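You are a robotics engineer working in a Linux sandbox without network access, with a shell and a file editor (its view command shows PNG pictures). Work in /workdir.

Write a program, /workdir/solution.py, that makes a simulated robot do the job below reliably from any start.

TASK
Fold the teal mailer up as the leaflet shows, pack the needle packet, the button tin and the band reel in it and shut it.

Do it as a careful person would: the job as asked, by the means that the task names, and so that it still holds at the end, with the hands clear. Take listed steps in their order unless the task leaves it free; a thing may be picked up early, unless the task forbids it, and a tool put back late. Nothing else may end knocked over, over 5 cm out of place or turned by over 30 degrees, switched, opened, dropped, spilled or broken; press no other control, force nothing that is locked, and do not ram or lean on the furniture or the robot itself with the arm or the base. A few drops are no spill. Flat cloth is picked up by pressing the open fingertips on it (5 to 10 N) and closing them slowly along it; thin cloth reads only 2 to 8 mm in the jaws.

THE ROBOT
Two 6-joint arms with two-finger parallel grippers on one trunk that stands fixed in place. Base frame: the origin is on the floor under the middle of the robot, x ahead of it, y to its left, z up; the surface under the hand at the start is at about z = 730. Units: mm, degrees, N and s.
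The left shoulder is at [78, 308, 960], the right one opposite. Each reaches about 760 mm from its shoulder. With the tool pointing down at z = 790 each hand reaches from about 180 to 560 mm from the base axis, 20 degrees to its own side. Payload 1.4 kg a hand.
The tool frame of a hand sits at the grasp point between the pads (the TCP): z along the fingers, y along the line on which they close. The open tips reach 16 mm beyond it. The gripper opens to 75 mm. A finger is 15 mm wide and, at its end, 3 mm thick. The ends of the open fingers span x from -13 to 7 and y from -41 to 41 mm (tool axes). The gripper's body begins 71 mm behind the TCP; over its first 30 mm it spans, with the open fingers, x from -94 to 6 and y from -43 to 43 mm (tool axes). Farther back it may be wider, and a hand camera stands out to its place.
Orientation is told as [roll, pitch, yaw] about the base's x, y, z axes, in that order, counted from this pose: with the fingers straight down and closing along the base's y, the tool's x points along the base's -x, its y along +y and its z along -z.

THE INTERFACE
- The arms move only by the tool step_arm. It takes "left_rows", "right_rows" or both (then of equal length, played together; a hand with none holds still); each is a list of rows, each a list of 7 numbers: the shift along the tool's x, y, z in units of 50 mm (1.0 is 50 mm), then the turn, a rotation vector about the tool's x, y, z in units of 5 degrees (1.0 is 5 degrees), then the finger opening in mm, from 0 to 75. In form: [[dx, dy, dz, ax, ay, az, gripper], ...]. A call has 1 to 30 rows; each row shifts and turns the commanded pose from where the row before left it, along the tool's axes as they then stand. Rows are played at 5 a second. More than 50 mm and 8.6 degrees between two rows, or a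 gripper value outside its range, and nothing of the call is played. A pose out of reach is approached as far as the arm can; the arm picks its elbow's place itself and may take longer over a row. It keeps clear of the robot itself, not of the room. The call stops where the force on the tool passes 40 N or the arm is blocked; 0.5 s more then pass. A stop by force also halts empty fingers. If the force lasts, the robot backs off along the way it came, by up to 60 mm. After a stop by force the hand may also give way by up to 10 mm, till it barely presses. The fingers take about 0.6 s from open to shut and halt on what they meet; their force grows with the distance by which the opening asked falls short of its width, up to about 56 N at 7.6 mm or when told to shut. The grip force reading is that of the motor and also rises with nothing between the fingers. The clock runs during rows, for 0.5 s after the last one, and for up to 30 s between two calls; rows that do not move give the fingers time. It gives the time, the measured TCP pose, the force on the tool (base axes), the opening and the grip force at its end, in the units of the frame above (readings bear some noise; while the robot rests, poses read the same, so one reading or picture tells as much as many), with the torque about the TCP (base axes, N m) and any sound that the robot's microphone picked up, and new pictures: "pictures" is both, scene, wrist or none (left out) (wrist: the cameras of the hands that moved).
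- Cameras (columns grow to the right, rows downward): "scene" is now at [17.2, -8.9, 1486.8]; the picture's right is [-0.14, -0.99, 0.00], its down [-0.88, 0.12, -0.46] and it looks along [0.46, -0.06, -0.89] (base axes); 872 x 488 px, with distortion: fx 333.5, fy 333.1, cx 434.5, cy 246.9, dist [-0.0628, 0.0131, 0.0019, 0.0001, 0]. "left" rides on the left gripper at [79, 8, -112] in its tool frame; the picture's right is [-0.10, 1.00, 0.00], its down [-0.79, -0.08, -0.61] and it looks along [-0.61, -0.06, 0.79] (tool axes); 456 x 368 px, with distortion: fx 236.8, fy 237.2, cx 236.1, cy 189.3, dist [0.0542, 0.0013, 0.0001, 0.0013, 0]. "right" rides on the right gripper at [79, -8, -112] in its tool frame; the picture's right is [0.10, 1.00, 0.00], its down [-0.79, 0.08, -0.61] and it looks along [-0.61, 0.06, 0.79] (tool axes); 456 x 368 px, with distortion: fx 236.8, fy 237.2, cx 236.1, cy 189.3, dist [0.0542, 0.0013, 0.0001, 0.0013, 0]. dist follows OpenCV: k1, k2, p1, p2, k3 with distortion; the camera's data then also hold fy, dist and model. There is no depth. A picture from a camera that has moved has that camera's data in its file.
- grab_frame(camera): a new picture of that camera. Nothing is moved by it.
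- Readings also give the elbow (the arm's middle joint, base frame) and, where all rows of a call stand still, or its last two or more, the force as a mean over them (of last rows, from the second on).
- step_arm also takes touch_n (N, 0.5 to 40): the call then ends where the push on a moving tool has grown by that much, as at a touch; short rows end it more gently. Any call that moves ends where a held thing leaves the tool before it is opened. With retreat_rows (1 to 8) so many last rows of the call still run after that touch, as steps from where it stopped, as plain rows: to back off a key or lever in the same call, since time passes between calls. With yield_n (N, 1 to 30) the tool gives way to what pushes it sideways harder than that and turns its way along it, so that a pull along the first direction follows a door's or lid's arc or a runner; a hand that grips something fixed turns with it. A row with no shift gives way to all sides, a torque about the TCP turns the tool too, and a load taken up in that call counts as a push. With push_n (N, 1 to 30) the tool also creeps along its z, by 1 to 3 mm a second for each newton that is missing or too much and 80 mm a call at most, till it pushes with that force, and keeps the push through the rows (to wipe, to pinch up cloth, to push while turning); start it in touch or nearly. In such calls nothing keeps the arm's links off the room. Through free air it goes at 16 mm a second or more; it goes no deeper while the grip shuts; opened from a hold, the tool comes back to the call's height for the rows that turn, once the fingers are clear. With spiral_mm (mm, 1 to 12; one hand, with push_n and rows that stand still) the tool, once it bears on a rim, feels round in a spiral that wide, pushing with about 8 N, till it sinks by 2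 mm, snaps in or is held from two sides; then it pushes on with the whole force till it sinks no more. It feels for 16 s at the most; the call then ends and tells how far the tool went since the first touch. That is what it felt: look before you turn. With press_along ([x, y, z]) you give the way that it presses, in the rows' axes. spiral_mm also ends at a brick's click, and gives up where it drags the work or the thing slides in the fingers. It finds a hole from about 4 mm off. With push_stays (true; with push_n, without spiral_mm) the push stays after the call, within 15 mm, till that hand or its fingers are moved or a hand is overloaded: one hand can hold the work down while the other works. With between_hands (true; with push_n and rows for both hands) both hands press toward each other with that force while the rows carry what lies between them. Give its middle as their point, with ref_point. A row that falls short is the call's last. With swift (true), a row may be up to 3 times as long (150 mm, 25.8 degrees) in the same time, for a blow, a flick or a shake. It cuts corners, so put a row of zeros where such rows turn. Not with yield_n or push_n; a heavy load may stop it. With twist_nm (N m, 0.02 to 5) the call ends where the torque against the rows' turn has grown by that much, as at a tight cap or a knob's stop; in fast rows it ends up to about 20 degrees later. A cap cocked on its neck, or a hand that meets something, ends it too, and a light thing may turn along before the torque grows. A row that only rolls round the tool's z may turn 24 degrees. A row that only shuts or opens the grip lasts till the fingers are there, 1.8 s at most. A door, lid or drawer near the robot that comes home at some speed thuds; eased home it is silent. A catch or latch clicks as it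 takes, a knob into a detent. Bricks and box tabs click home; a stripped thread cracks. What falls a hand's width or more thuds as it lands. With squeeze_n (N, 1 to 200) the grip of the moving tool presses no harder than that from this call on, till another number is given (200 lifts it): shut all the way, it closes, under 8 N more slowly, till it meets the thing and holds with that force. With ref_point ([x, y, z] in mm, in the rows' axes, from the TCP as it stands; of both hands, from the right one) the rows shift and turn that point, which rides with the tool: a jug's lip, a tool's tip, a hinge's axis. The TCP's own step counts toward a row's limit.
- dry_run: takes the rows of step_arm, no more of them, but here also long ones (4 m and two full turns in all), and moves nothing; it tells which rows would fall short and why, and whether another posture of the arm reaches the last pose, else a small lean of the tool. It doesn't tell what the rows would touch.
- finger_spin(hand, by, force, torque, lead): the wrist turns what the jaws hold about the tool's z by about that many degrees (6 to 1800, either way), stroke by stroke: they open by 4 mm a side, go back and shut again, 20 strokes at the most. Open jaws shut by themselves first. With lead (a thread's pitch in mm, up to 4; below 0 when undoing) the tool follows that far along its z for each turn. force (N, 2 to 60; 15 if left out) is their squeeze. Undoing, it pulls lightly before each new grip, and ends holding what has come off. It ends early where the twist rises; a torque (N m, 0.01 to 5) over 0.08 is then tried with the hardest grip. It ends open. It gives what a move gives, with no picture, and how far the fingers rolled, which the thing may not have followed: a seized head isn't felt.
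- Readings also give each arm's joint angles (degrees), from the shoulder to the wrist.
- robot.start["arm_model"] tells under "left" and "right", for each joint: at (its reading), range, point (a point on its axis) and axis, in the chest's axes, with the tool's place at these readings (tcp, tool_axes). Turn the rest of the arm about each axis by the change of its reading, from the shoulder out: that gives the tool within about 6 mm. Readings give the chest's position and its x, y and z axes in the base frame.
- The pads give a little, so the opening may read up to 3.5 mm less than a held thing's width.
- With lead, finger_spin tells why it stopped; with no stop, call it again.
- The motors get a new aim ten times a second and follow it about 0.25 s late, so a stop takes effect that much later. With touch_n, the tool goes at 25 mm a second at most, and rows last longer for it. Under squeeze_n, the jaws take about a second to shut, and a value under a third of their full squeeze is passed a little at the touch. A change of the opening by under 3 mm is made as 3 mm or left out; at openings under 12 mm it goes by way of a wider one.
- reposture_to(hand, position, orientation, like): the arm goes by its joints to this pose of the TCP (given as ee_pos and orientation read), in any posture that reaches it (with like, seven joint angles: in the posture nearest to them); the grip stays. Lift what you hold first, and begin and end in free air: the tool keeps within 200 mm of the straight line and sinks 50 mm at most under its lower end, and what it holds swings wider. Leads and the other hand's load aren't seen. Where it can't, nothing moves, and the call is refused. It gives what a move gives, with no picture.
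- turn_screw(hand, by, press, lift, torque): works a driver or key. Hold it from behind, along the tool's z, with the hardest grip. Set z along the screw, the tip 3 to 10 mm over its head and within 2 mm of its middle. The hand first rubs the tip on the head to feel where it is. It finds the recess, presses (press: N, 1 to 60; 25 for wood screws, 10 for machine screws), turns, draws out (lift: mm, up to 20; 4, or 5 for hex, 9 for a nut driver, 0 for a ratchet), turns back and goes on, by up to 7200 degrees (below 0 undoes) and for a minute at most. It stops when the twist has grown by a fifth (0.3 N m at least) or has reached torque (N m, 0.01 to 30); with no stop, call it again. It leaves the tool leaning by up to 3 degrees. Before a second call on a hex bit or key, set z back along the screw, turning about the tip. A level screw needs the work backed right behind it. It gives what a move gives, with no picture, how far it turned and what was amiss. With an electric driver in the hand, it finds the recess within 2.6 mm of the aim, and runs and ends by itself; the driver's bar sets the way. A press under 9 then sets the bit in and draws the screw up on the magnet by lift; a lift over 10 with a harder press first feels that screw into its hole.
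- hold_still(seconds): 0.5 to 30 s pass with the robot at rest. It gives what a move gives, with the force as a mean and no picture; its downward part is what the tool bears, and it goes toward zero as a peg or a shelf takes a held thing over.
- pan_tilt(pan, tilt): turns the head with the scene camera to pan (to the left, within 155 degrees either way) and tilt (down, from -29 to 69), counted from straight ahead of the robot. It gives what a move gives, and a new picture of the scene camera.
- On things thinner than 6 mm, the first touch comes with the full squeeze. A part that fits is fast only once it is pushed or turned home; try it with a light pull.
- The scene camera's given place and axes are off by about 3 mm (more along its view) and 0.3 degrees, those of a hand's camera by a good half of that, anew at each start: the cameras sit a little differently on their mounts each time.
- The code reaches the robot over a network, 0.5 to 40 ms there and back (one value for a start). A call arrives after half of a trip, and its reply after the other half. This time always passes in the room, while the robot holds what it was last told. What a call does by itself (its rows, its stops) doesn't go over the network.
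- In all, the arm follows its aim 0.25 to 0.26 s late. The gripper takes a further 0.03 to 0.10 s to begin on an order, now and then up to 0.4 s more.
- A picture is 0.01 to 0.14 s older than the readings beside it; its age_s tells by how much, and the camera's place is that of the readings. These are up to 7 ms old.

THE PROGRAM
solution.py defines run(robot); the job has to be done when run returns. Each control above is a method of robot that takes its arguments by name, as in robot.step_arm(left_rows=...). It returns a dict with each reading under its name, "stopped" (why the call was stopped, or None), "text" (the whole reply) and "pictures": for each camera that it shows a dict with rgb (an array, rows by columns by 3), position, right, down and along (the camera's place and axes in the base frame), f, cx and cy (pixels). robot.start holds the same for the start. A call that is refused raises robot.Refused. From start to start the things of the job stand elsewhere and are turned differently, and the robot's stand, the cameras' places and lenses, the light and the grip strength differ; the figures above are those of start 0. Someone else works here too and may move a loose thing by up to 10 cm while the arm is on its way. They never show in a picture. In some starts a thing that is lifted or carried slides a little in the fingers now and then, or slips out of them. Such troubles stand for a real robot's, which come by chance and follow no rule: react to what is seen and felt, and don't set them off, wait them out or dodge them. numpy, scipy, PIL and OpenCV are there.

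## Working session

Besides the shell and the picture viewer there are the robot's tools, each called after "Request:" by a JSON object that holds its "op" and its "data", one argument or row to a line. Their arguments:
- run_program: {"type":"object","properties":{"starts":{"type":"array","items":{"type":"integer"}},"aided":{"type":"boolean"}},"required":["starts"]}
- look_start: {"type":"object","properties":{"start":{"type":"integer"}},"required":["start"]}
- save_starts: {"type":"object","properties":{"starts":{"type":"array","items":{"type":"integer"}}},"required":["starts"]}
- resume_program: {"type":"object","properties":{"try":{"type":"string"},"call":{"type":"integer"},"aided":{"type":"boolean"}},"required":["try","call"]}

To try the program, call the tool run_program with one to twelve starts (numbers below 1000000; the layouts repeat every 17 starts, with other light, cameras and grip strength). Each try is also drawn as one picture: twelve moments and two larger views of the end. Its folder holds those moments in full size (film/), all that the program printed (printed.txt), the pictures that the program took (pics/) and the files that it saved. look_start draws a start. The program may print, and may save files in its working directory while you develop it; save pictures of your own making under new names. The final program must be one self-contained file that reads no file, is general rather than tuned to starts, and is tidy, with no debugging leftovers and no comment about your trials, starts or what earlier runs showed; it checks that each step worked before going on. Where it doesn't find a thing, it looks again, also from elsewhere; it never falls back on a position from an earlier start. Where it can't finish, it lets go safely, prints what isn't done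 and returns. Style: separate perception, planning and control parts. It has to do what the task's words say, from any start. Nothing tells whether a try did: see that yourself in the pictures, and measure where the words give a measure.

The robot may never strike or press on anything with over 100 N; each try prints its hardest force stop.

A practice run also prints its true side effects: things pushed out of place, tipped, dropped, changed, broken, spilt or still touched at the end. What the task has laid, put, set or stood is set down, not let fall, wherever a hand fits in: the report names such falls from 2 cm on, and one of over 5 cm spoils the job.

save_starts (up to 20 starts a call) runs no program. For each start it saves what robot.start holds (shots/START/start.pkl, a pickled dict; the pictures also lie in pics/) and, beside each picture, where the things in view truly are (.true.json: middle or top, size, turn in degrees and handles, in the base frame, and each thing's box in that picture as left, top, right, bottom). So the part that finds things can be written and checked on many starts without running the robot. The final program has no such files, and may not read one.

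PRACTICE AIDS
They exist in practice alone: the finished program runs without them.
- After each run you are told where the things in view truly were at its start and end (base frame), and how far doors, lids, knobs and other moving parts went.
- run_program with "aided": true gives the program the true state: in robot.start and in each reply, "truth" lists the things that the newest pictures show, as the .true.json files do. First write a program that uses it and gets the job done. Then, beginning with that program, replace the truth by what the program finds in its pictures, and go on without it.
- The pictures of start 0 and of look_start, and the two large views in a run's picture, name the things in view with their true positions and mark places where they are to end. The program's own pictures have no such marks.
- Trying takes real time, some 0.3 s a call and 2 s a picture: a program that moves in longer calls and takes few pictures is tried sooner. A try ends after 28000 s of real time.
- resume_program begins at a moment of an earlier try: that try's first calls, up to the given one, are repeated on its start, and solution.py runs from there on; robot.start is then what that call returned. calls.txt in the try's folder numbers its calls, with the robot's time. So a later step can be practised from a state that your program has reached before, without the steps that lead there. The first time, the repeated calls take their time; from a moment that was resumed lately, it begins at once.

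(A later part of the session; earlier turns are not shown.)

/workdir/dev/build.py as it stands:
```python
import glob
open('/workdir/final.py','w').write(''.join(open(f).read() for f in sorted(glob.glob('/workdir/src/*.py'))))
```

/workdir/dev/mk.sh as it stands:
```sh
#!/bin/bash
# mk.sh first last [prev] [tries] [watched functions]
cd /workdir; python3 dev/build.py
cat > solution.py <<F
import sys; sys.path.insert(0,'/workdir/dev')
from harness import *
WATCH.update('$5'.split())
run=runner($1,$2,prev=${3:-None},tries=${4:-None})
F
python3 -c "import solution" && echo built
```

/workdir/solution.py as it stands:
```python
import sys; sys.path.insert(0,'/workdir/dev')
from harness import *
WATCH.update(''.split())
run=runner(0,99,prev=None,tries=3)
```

```bash
cd /workdir; cat src/b_perception.py src/b_zcal.py
```

```text
# --------------------------------------------------------------------------- perception

FINGER_HULL = [(9, -2, 18), (9, 5, 18), (-7, -2, 18), (-7, 5, 18), (9, -2, -68), (12, 26, -62), (9, 22, -85),
               (-85, -2, -62), (-85, 26, -62)]
PALM_HULL = [(x, y, z) for x, z in ((10, -65), (-98, -65), (25, -100)) for y in (-48, 48)]
PLATFORM_HULL = [(x, y, PLATFORM_TOP) for x in (0, PLATFORM_EDGE + 4) for y in (-350, 350)]


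class View:
    """An undistorted picture with its camera, and a map of how teal each pixel is."""

    def __init__(self, picture, position, axes):
        self.K = np.array([[picture["f"], 0, picture["cx"]], [0, picture.get("fy", picture["f"]), picture["cy"]],
                           [0, 0, 1.0]])
        self.position, self.axes = position, axes
        rgb = np.asarray(picture["rgb"], np.float32)
        self.size = rgb.shape[1], rgb.shape[0]
        maps = cv2.initUndistortRectifyMap(self.K, np.array(picture.get("dist", [0] * 5), float), None, self.K,
                                           self.size, cv2.CV_32FC1)
        self.rgb = cv2.remap(rgb, *maps, cv2.INTER_CUBIC).clip(0, 255)
        self.clear = cv2.erode(cv2.remap(np.ones(rgb.shape[:2], np.uint8), *maps, cv2.INTER_NEAREST),
                               np.ones((5, 5), np.uint8), borderValue=0)
        smooth = cv2.GaussianBlur(self.rgb, (0, 0), 0.5)
        cyan = (smooth[..., 1] + smooth[..., 2]) / 2
        chroma = cyan - smooth[..., 0]
        purity = ((chroma / (cyan + smooth[..., 0] + 10) - 0.06) / 0.3).clip(0, 1)
        nearby = cv2.dilate(chroma * (purity > 0.7), np.ones((5, 5), np.uint8))
        self.teal = np.maximum(purity ** 2, np.where(nearby > 15, chroma / np.maximum(nearby, 15), 0).clip(0, 1))

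    def in_camera(self, points):
        return (np.asarray(points, float) - self.position) @ self.axes

    def pixels(self, in_camera):
        image = in_camera @ self.K.T
        return image[..., :2] / np.maximum(image[..., 2:], 1e-3)

    def project(self, points):
        return self.pixels(self.in_camera(points))

    def on_plane(self, pixel, height):
        ray = self.axes @ np.linalg.solve(self.K, [*pixel, 1.0])
        return self.position + ray * (height - self.position[2]) / ray[2]

    def hide(self, centres, radii):
        """Mark what lies behind these spheres as unseen."""
        centres = self.in_camera(centres)
        for centre, pixel, radius in zip(centres, self.pixels(centres), radii):
            if centre[2] > radius + 10 and np.abs(pixel).max() < 3000:
                size = self.K[0, 0] * radius * norm(centre) / centre[2] ** 2
                cv2.circle(self.clear, tuple(int(round(c)) for c in pixel), int(size + 1), 0, -1)

    def hide_gripper(self, p, R, opening):
        """Mark what lies behind the fingers and the palm of a gripper with this TCP pose as unseen."""
        fingers = [[(x, f * (opening / 2 + y), z) for x, y, z in FINGER_HULL] for f in (-1, 1)]
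        for hull in (*fingers, PALM_HULL):
            self.hide_hull(np.array(hull) @ R.T + p)

    def hide_hull(self, corners):
        corners = self.in_camera(corners)
        if corners[:, 2].min() > 5:
            cv2.fillConvexPoly(self.clear, cv2.convexHull(self.pixels(corners).clip(-3000, 3000).astype(np.int32)), 0)

    def from_above(self, image, height, grid):
        """The image laid out on a level plane; rows run along the base's x, columns along its y."""
        pixels = self.project(np.dstack([*grid, np.full_like(grid[0], height)])).astype(np.float32)
        return cv2.remap(image.astype(np.float32), pixels[..., 0], pixels[..., 1], cv2.INTER_LINEAR)


def told_pose(picture):
    """The camera's place and axes as the robot tells them."""
    u, _, vt = np.linalg.svd(np.array([picture["right"], picture["down"], picture["along"]], float).T)
    return np.array(picture["position"], float), u @ vt


def _outline_pieces(length=6.0):
    """Short pieces of all panel outlines: panel number, both ends, and whether the card is cut there."""
    creases = {name: [PANELS[name][1:3]] * (PANELS[name][0] is not None)
               + [child[1:3] for child in PANELS.values() if child[0] == name] for name in PANELS}
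    pieces = []
    for number, (name, (_, _, _, outline)) in enumerate(PANELS.items()):
        outline = np.array(outline, float)
        for a, b in zip(outline, np.roll(outline, -1, 0)):
            ends = np.linspace(a, b, max(1, round(norm(b - a) / length)) + 1)
            cut = not any(abs((a - p) @ d) + abs((b - p) @ d) < 0.1 for p, d in creases[name])
            pieces += [(number, *p, 0, *q, 0, cut) for p, q in zip(ends, ends[1:])
                       if not (name == "front" and cut and abs(p[0] + q[0]) / 2 < THUMB_NOTCH)]
    pieces = np.array(pieces, float)
    return pieces[:, 0].astype(int), pieces[:, 1:4], pieces[:, 4:7], pieces[:, 7] > 0


PIECE_PANEL, PIECE_START, PIECE_END, PIECE_CUT = _outline_pieces()
PANEL_NAMES = list(PANELS)
OUTLINES = [np.c_[np.array(panel[3], float), np.zeros(len(panel[3]))] for panel in PANELS.values()]


def panels_in_camera(view, mailer):
    """Axes and origins of all panels in the camera's frame."""
    frames = list(panel_frames(mailer.folds).values())
    return (view.axes.T @ mailer.axes @ np.array([R for R, _ in frames]),
            view.in_camera(mailer.world([t for _, t in frames])))


def place_pieces(frames, flat):
    return np.einsum("nij,nj->ni", frames[0][PIECE_PANEL], flat) + frames[1][PIECE_PANEL]


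def unhidden(frames, points):
    """Which of the pieces' points (camera frame) no other panel covers."""
    seen = points[:, 2] > 30
    for number, (R, t, outline) in enumerate(zip(*frames, OUTLINES)):
        share = (t @ R[:, 2]) / (points @ R[:, 2] + 1e-9)
        hit = (points * share[:, None] - t) @ R[:, :2]
        edges = np.roll(outline, -1, 0) - outline
        sides = hit @ np.array([-edges[:, 1], edges[:, 0]]) - (outline[:, 1] * edges[:, 0] - outline[:, 0] * edges[:, 1])
        inside = (sides > 0).all(1) | (sides < 0).all(1)
        seen &= ~(inside & (share > 0) & ((1 - share) * points[:, 2] > 2.5) & (PIECE_PANEL != number))
    return seen


def clip_near(polygon, near=25.0):
    kept = []
    for a, b in zip(polygon, np.roll(polygon, -1, 0)):
        if a[2] > near:
            kept.append(a)
        if (a[2] > near) != (b[2] > near):
            kept.append(a + (b - a) * (near - a[2]) / (b[2] - a[2]))
    return np.array(kept)


def draw_mailer(view, mailer, zoom=3):
    """The teal map the mailer would give, each piece's lift to its near face, and which pieces show."""
    frames = panels_in_camera(view, mailer)
    facing = -HALF_CARD * np.sign(np.einsum("ni,ni->n", frames[0][:, :, 2], frames[1]))
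    canvas = np.zeros((view.size[1] * zoom, view.size[0] * zoom), np.uint8)

    def fill(polygon, value):
        corners = ((view.pixels(polygon) + 0.5) * zoom - 0.5).clip(-20000, 20000)
        cv2.fillConvexPoly(canvas, (corners * 16).round().astype(np.int32), value, shift=4)

    for R, t, outline, lift in zip(*frames, OUTLINES, facing):
        for face in (lift, 0.0):
            polygon = clip_near((outline + Z * face) @ R.T + t)
            if len(polygon) > 2:
                fill(polygon, 255)
    lift = facing[PIECE_PANEL, None] * Z
    middle = (PIECE_START + PIECE_END) / 2
    seen = unhidden(frames, place_pieces(frames, middle + lift))
    quads = np.stack([place_pieces(frames, flat) for flat in
                      (PIECE_START + lift, PIECE_END + lift, PIECE_END - lift, PIECE_START - lift)], 1)
    outward = np.cross(PIECE_END - PIECE_START, Z)
    outward *= np.sign(np.einsum("ni,ni->n", outward, middle - np.array([o.mean(0) for o in OUTLINES])[PIECE_PANEL]))[:, None]
    toward = np.einsum("ni,ni->n", place_pieces(frames, middle + outward) - quads.mean(1), quads.mean(1)) < 0
    for quad in quads[seen & PIECE_CUT & toward]:
        fill(quad, 0)
    return cv2.resize(canvas, view.size, interpolation=cv2.INTER_AREA).astype(np.float32) / 255, lift, seen


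class Edges:
    """The mailer's visible edges, each sought in the picture along its normal within `reach` pixels."""

    def __init__(self, view, mailer, reach):
        self.view = view
        self.drawn, lift, seen = draw_mailer(view, mailer)
        self.flat = (PIECE_START + PIECE_END) / 2 + lift
        frames = panels_in_camera(view, mailer)
        pixel = view.pixels(place_pieces(frames, self.flat))
        along = view.pixels(place_pieces(frames, PIECE_END + lift)) - pixel
        length = np.linalg.norm(along, axis=1, keepdims=True) + 1e-9
        self.normal = along[:, ::-1] * [1, -1] / length
        step = max(0.5, reach / 10)
        half, shifts = 6, int(round(reach / step))

        def profiles(image, count, blur=0.0):
            image = cv2.GaussianBlur(image, (0, 0), blur) if blur else image
            spots = pixel[:, None] + np.arange(-count, count + 1)[:, None] * step * self.normal[:, None]
            spots = spots.clip(-9999, 9999).astype(np.float32)
            return cv2.remap(image, spots[..., 0], spots[..., 1], cv2.INTER_LINEAR)

        expected = profiles(self.drawn, half, np.hypot(0.7, step * 0.7))
        expected -= expected.mean(1, keepdims=True)
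        power = (expected ** 2).sum(1)
        windows = np.lib.stride_tricks.sliding_window_view
        found = windows(profiles(view.teal, half + shifts, step * 0.7), 2 * half + 1, 1)
        found = found - found.mean(2, keepdims=True)
        product = np.einsum("nsk,nk->ns", found, expected)
        match = product / np.sqrt((power[:, None] + 1e-6) * ((found ** 2).sum(2) + 0.08 * power[:, None] + 0.01))
        clear = windows(profiles(view.clear.astype(np.float32), half + shifts), 2 * half + 1, 1)[..., 2:-2].min(2) > 0.5
        best = (np.where(clear, match, -1) - 0.08 * np.linspace(-1, 1, 2 * shifts + 1) ** 2).argmax(1)
        inner = best.clip(1, 2 * shifts - 1)
        before, peak, after = (match[np.arange(len(best)), inner + k] for k in (-1, 0, 1))
        self.shift = (inner - shifts + (0.5 * (after - before) / np.maximum(2 * peak - before - after, 1e-3))
                      .clip(-1, 1)) * step
        self.target, self.length = pixel + self.shift[:, None] * self.normal, 2 * length[:, 0]
        self.expected = seen & (power > 0.06) & clear[:, shifts] & (length[:, 0] > 0.4)
        self.found = self.expected & (peak > 0.7) & (best == inner)
        self.weight = np.sqrt((power * length[:, 0]).clip(0, 1))[self.found]

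    def share(self):
        """The pixels of edge that each piece stands for; pieces that fall on one another share theirs."""
        target, length, share = self.target[self.expected], self.length[self.expected], np.zeros(len(self.length))
        width = np.maximum(length, 2.0)[:, None]
        crowd = np.exp(-0.5 * ((target[:, None] - target) ** 2).sum(2) / width ** 2) @ length / (2.5 * width[:, 0])
        share[self.expected] = length / np.maximum(crowd, 1)
        return share

    def misses(self, mailer):
        """How many pixels each edge that was found lies from where this mailer would have it."""
        pixel = self.view.pixels(place_pieces(panels_in_camera(self.view, mailer), self.flat))
        return ((pixel - self.target) * self.normal).sum(1)[self.found]


def agreement(views, mailer, names=PANEL_NAMES):
    """How many edge pieces of these panels should show, and the share of them that is in its place."""
    chosen = np.isin(PIECE_PANEL, [PANEL_NAMES.index(name) for name in names])
    expected = in_place = 0
    for edges in (Edges(view, mailer, 2.5) for view in views):
        expected += (chosen & edges.expected).sum()
        in_place += (chosen & edges.found & (np.abs(edges.shift) < 1.3)).sum()
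    return int(expected), in_place / max(1, expected)


def fit_mailer(views, mailer, spread, reaches=(8, 4, 2.5, 2.5)):
    """Refine the values named in `spread` (name: prior deviation); gives the mailer and the information."""
    names, sigma = list(spread), np.array(list(spread.values()), float)
    prior = np.array([mailer[name] for name in names])
    values, information = prior.copy(), np.diag(sigma ** -2)

    def with_values(v):
        return mailer.but(dict(zip(names, v)))

    for reach in reaches:
        edges = [Edges(view, with_values(values), reach) for view in views]
        sureness = np.concatenate([e.weight for e in edges])
        if len(sureness) < 8:
            break
        nudged = [with_values(values + d) for d in np.vstack([np.zeros(len(names)), 0.1 * np.eye(len(names))])]
        misses, *others = [np.concatenate([e.misses(m) for e in edges]) for m in nudged]
        slope = (np.array(others) - misses).T / 0.1
        step = np.zeros(len(names))
        for scale in reach * np.array([1.0, 0.5, 0.3, 0.2, 0.2]):
            weight = (sureness / (1 + ((misses + slope @ step) / scale) ** 2) / max(0.5, reach / 5)) ** 2
            information = slope.T @ (slope * weight[:, None]) + np.diag(sigma ** -2)
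            step = -np.linalg.solve(information, slope.T @ (weight * misses) + (values - prior) / sigma ** 2)
        values = values + step
    return with_values(values), information


def table_grid(cell):
    return np.meshgrid(np.arange(60.0, 900, cell), np.arange(-640.0, 640, cell), indexing="ij")


def search_mailer(view, mailer, turns, distance, cell=5.0):
    """The pose, within a distance and these turns of the given one, whose outline fits the teal best."""
    grid = table_grid(cell)
    seen = view.from_above((2 * view.teal - 1) * view.clear, TABLE, grid)
    reach = int(distance / cell)
    seen = cv2.copyMakeBorder(seen, reach, reach, reach, reach, cv2.BORDER_CONSTANT, value=0)
    best = (-np.inf, mailer)
    for turn in turns:
        turned = mailer.but(yaw=mailer.yaw + turn)
        drawn = view.from_above(draw_mailer(view, turned, 1)[0], TABLE, grid)
        _, score, _, (column, row) = cv2.minMaxLoc(cv2.matchTemplate(seen, drawn, cv2.TM_CCORR))
        if score > best[0]:
            best = (score, turned.but(x=mailer["x"] + (row - reach) * cell, y=mailer["y"] + (column - reach) * cell))
    return best[1]


def likeness(views, mailer):
    """How well a mailer explains the views: edges found, less edges missed and teal out of place."""
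    total = 0.0
    for view in views:
        edges = Edges(view, mailer, 3.0)
        near = edges.found * (1 - 0.1 * edges.shift ** 2)
        total += (2 * near - edges.expected) @ edges.share() - 0.5 * (view.clear * (edges.drawn - view.teal) ** 2).sum()
    return total


def locate_mailer(views, mailer, creases, scans):
    """The mailer's pose and these creases' angles.

    Each scan is a list of changes to the angles; the likeliest change of each is where the fit begins.
    """
    pose = {"x": 8, "y": 8, "yaw": 4}
    spread = {**pose, **dict.fromkeys([*creases, *(name for scan in scans for name in scan[0])], 4)}

    def fitted(guess):
        guess = fit_mailer(views, guess, pose, (6, 3))[0]
        for scan in scans:
            guess = max((guess.but(change) for change in scan), key=lambda m: likeness(views, m))
        return fit_mailer(views, guess, spread, (4, 2.5, 2.5))[0]

    best = fitted(mailer)
    if agreement(views, best)[1] < 0.6:
        moved = fitted(search_mailer(views[0], mailer, range(-32, 33, 4), 130))
        best = max(best, moved, key=lambda m: likeness(views, m))
    return best


def angles(name, low, high):
    """A scan of one crease."""
    return [{name: angle} for angle in np.arange(low, high + 1, 3.5)]


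def wall_angles(wall):
    """A scan of the front or back wall; folding it right over bends both its ears outward."""
    return [{wall: angle, part(LEFT, wall + " ear"): ear, part(RIGHT, wall + " ear"): ear}
            for angle in np.arange(0, 106, 3.5) for ear in ((0, -15, -30) if angle > 70 else (0,))]


def flap_folds(side, outer, top, inner):
    return {part(side, "outer"): outer, part(side, "top"): top, part(side, "inner"): inner}


LATCHED = (90, 81, 98)


def flap_angles(side):
    """A scan of a side flap: flat, raised, rolled and sprung back, or latched."""
    states = [(outer, 0, 0) for outer in range(0, 66, 4)]
    states += itertools.product((42, 50, 58, 66, 78, 90), (15, 35, 55, 75), (10, 40, 62, 80))
    return [flap_folds(side, *state) for state in states + [LATCHED]]


def lid_angles(low, high):
    """A scan of the lid: with the tuck flap free, or with its end on the inside of the front wall."""
    lids = np.arange(low, high + 1, 3.5)
    inside = [(lid, 180 - lid - np.degrees(np.arcsin((105 - 104.5 * np.sin(np.radians(lid))) / 55.5)))
              for lid in lids[lids > 62]]
    return [{"lid": lid, "tuck": tuck} for lid, tuck in (*itertools.product(lids[lids < 80], (56, 66, 76)), *inside)]


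class ArmErrors:
    """How an arm truly stands at given joint angles.

    The values are six joint offsets, a shift and a tilt of the whole arm, and a shift and a turn
    of its camera's seat.  The shift counts from the TCP's place in the usual posture.
    """

    MEAN = np.array([0, 0, 0.2, -0.5, -0.6, 0, 0, 0, 0, 0, -1, 0, 0, 0, 0, 0, -0.15, 0])
    SPREAD = np.array([0.8, 0.4, 0.4, 2.5, 2, 2.2, 3.5, 3, 2, 0.3, 0.35, 0.2, 2, 1.5, 1.5, 0.2, 0.2, 0.15])
    SAG = np.array([0, 0.06, 0.07, 0.38, 1.0, 0])
    USUAL = np.array([0.0, 25, 80, 72, 90, 0])

    def __init__(self, chain, values=MEAN):
        self.chain, self.offset, self.seat = chain, values[:6], values[12:]
        self.tilt, self.shift = rot(values[9:12]), np.zeros(3)
        self.shift = chain.pose(self.USUAL)[0] + values[6:9] - self.tool_pose(self.USUAL)[0]

    def bend(self, q):
        return self.offset + self.SAG * self.chain.gravity(q)

    def tool_pose(self, q):
        p, R = self.chain.pose(q + self.bend(q))
        return self.tilt @ p + self.shift, self.tilt @ R

    def spheres(self, q, opening):
        centres, radii = self.chain.spheres(q + self.bend(q), opening)
        return centres @ self.tilt.T + self.shift, radii

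    def joints_for(self, p, R, seed=None):
        """The joint angles at which the TCP truly has this pose, and the error left."""
        q, error = self.chain.solve(self.tilt.T @ (p - self.shift), self.tilt.T @ R,
                                    None if seed is None else seed + self.offset)
        return q - self.bend(q - self.offset), error


Shot = collections.namedtuple("Shot", "camera joints seat")
Shot.__doc__ = "How a picture was taken: `seat` is the camera's told place and axes, for a hand's in tool axes."


class Calibration:
    """The errors of both arms and of the head camera, found from pictures of the flat blank."""

    MEAN = np.r_[ArmErrors.MEAN, ArmErrors.MEAN, np.zeros(6)]
    SPREAD = np.r_[ArmErrors.SPREAD, ArmErrors.SPREAD, 3, 3, 7, 0.3, 0.3, 0.3]
    MODEL_NOISE = np.diag([0.3, 0.3, 0.3, 0.06, 0.06, 0.06]) ** 2

    def __init__(self, chains, values=MEAN):
        self.chains, self.values = chains, values
        self.arms = {LEFT: ArmErrors(chains[LEFT], values[:18]), RIGHT: ArmErrors(chains[RIGHT], values[18:36])}

    def camera_pose(self, shot):
        if shot.camera == HEAD:
            seat = self.values[36:]
            return shot.seat[0] + shot.seat[1] @ seat[:3], shot.seat[1] @ rot(seat[3:])
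        (p, R), seat = self.arms[shot.camera].tool_pose(shot.joints), self.arms[shot.camera].seat
        return p + R @ (shot.seat[0] + seat[:3]), R @ rot(seat[3:]) @ shot.seat[1]

    def refined(self, sightings, blanks):
        """The calibration and the blank's poses that fit best.

        A sighting is (number of the blank's pose, view, the blank as it appears there, information).
        """
        weights = [np.linalg.cholesky(np.linalg.inv(4 * np.linalg.inv(sighting[3]) + self.MODEL_NOISE)).T
                   for sighting in sightings]

        def unpack(x):
            moves = x[len(self.MEAN):].reshape(-1, 3)
            return (Calibration(self.chains, self.MEAN + self.SPREAD * x[:len(self.MEAN)]),
                    [b.but(x=b["x"] + dx, y=b["y"] + dy, yaw=b.yaw + turn) for b, (dx, dy, turn) in zip(blanks, moves)])

        def misfit(x):
            calibration, poses = unpack(x)
            misses = [x[:len(self.MEAN)], x[len(self.MEAN):] / 100]
            for (number, view, apparent, _), weight in zip(sightings, weights):
                position, axes = calibration.camera_pose(view.shot)
                turn = view.axes @ axes.T
                shift = view.position + turn @ (poses[number].origin - position) - apparent.origin
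                tilt = rot(-Z * apparent.yaw) @ rot_vector(turn @ poses[number].axes @ apparent.axes.T)
                miss = weight @ np.r_[shift, tilt]
                misses.append(miss / (1 + miss @ miss / 16) ** 0.25)
            return np.concatenate(misses)

        start = np.r_[(self.values - self.MEAN) / self.SPREAD, np.zeros(3 * len(blanks))]
        return unpack(least_squares(misfit, start, max_nfev=8).x)


def sight_blank(view, blank):
    """Where the flat blank appears in this view and how sharply that is known, or None."""
    spread = {"x": 30, "y": 30, "z": 30, "roll": 6, "pitch": 6, "yaw": 6}
    fits = [fit_mailer([view], guess, spread, (16, 8, 4, 2.5, 2.5, 2.5))
            for guess in (blank, search_mailer(view, blank, range(-6, 7, 3), 60))]
    apparent, information = max(fits, key=lambda fit: agreement([view], fit[0])[1])
    count, share = agreement([view], apparent)
    return (apparent, information) if count > 80 and share > 0.7 else None
```

```bash
cd /workdir; python3 dev/build.py; cp final.py solution.py; python3 -c "import solution"
```

```text
(no output)
```

Request:
{"op": "run_program", "data": {
  "starts": [212]
}}

```text
start 212: the program ran to its end; ended at 1108 s after 603 calls; force stops 0; side effects: none; picture: runs/078_start212/film.png
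truly, at the start (base frame, mm): teal mailer middle [282.0, -100.0, 731.0], turned -85.0 degrees; needle packet middle [429.0, -424.0, 738.0], turned 140.0 degrees; teal mailer inside top [286.0, -100.0, 733.0], turned -85.0 degrees; button tin middle [415.0, 138.0, 738.0], turned -82.0 degrees; band reel middle [437.0, -317.0, 738.0], turned -65.0 degrees; teal mailer left outer wall middle [272.0, 24.0, 731.0], turned to -0.0 degrees (shut 90.0, open 0.0); teal mailer left wall top middle [269.0, 59.0, 731.0], turned to 0.0 degrees (shut 90.0, open 0.0); teal mailer right inner wall middle [298.0, -294.0, 731.0], turned to 0.0 degrees (shut 90.0, open 0.0); teal mailer right wall top middle [296.0, -260.0, 731.0], turned to 0.0 degrees (shut 90.0, open 0.0); teal mailer left inner wall middle [266.0, 93.0, 731.0], turned to 0.0 degrees (shut 90.0, open 0.0); teal mailer left back ear middle [357.0, 20.0, 731.0], turned to 0.0 degrees (shut 90.0, open 0.0); teal mailer left front ear middle [189.0, 6.0, 731.0], turned to -0.0 degrees (shut 90.0, open 0.0); teal mailer right outer wall middle [293.0, -225.0, 731.0], turned to -0.0 degrees (shut 90.0, open 0.0); teal mailer right back ear middle [376.0, -207.0, 731.0], turned to 0.0 degrees (shut 90.0, open 0.0); teal mailer back wall middle [368.0, -93.0, 731.0], turned to -0.0 degrees (shut 90.0, open 0.0); teal mailer front wall middle [197.0, -108.0, 731.0], turned to 0.0 degrees (shut 90.0, open 0.0)
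truly, at the end (base frame, mm): wing nut middle [285.0, 466.0, 739.0], turned 16.0 degrees; wing nut middle [285.0, 524.0, 739.0], turned 4.0 degrees; frame riser middle [215.0, 466.0, 737.0], turned 90.0 degrees; heddle block middle [375.0, 565.0, 751.0], turned -84.0 degrees; frame riser middle [215.0, 524.0, 737.0], turned 90.0 degrees; wing nut middle [285.0, 582.0, 739.0], turned -8.0 degrees; wound shuttle middle [460.0, 555.0, 739.0], turned -93.0 degrees; frame riser middle [215.0, 582.0, 737.0], turned 90.0 degrees; heddle block middle [375.0, 630.0, 751.0], turned -96.0 degrees; teal mailer left wall top middle [377.0, 91.0, 795.0], turned to 80.5 degrees (shut 90.0, open 0.0); teal mailer right wall top middle [375.0, -90.0, 795.0], turned to 81.0 degrees (shut 90.0, open 0.0); teal mailer left outer wall middle [377.0, 94.0, 763.0], turned to 89.6 degrees (shut 90.0, open 0.0); teal mailer right outer wall middle [375.0, -93.0, 763.0], turned to 89.6 degrees (shut 90.0, open 0.0); teal mailer left inner wall middle [377.0, 87.0, 765.0], turned to 98.8 degrees (shut 90.0, open 0.0); teal mailer right inner wall middle [375.0, -86.0, 765.0], turned to 98.2 degrees (shut 90.0, open 0.0); teal mailer lid middle [376.0, 1.0, 792.0], turned to 91.3 degrees (shut 90.0, open 0.0)
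truly, parts that move: teal mailer left outer wall turns from 90 (shut) to 0 (open) degrees: -0 at the start, -2.5 to 90.4 on the way, 89.6 at the end; teal mailer left wall top turns from 90 (shut) to 0 (open) degrees: 0 at the start, -0.8 to 98.2 on the way, 80.5 at the end; teal mailer right inner wall turns from 90 (shut) to 0 (open) degrees: 0 at the start, 0 to 109.5 on the way, 98.2 at the end; teal mailer right wall top turns from 90 (shut) to 0 (open) degrees: 0 at the start, -0.7 to 98.2 on the way, 81 at the end; teal mailer left inner wall turns from 90 (shut) to 0 (open) degrees: 0 at the start, 0 to 110.9 on the way, 98.8 at the end; teal mailer left back ear turns from 90 (shut) to 0 (open) degrees: 0 at the start, -19.5 to 144.8 on the way, 89.5 at the end; teal mailer left front ear turns from 90 (shut) to 0 (open) degrees: -0 at the start, -30.1 to 147.8 on the way, 89.5 at the end; teal mailer right outer wall turns from 90 (shut) to 0 (open) degrees: -0 at the start, -0.6 to 90.4 on the way, 89.6 at the end
The mailer is folded, packed and shut.
```

```bash
cd /workdir; dev/mk.sh 0 99 None 4 ""
```

```text
built
```

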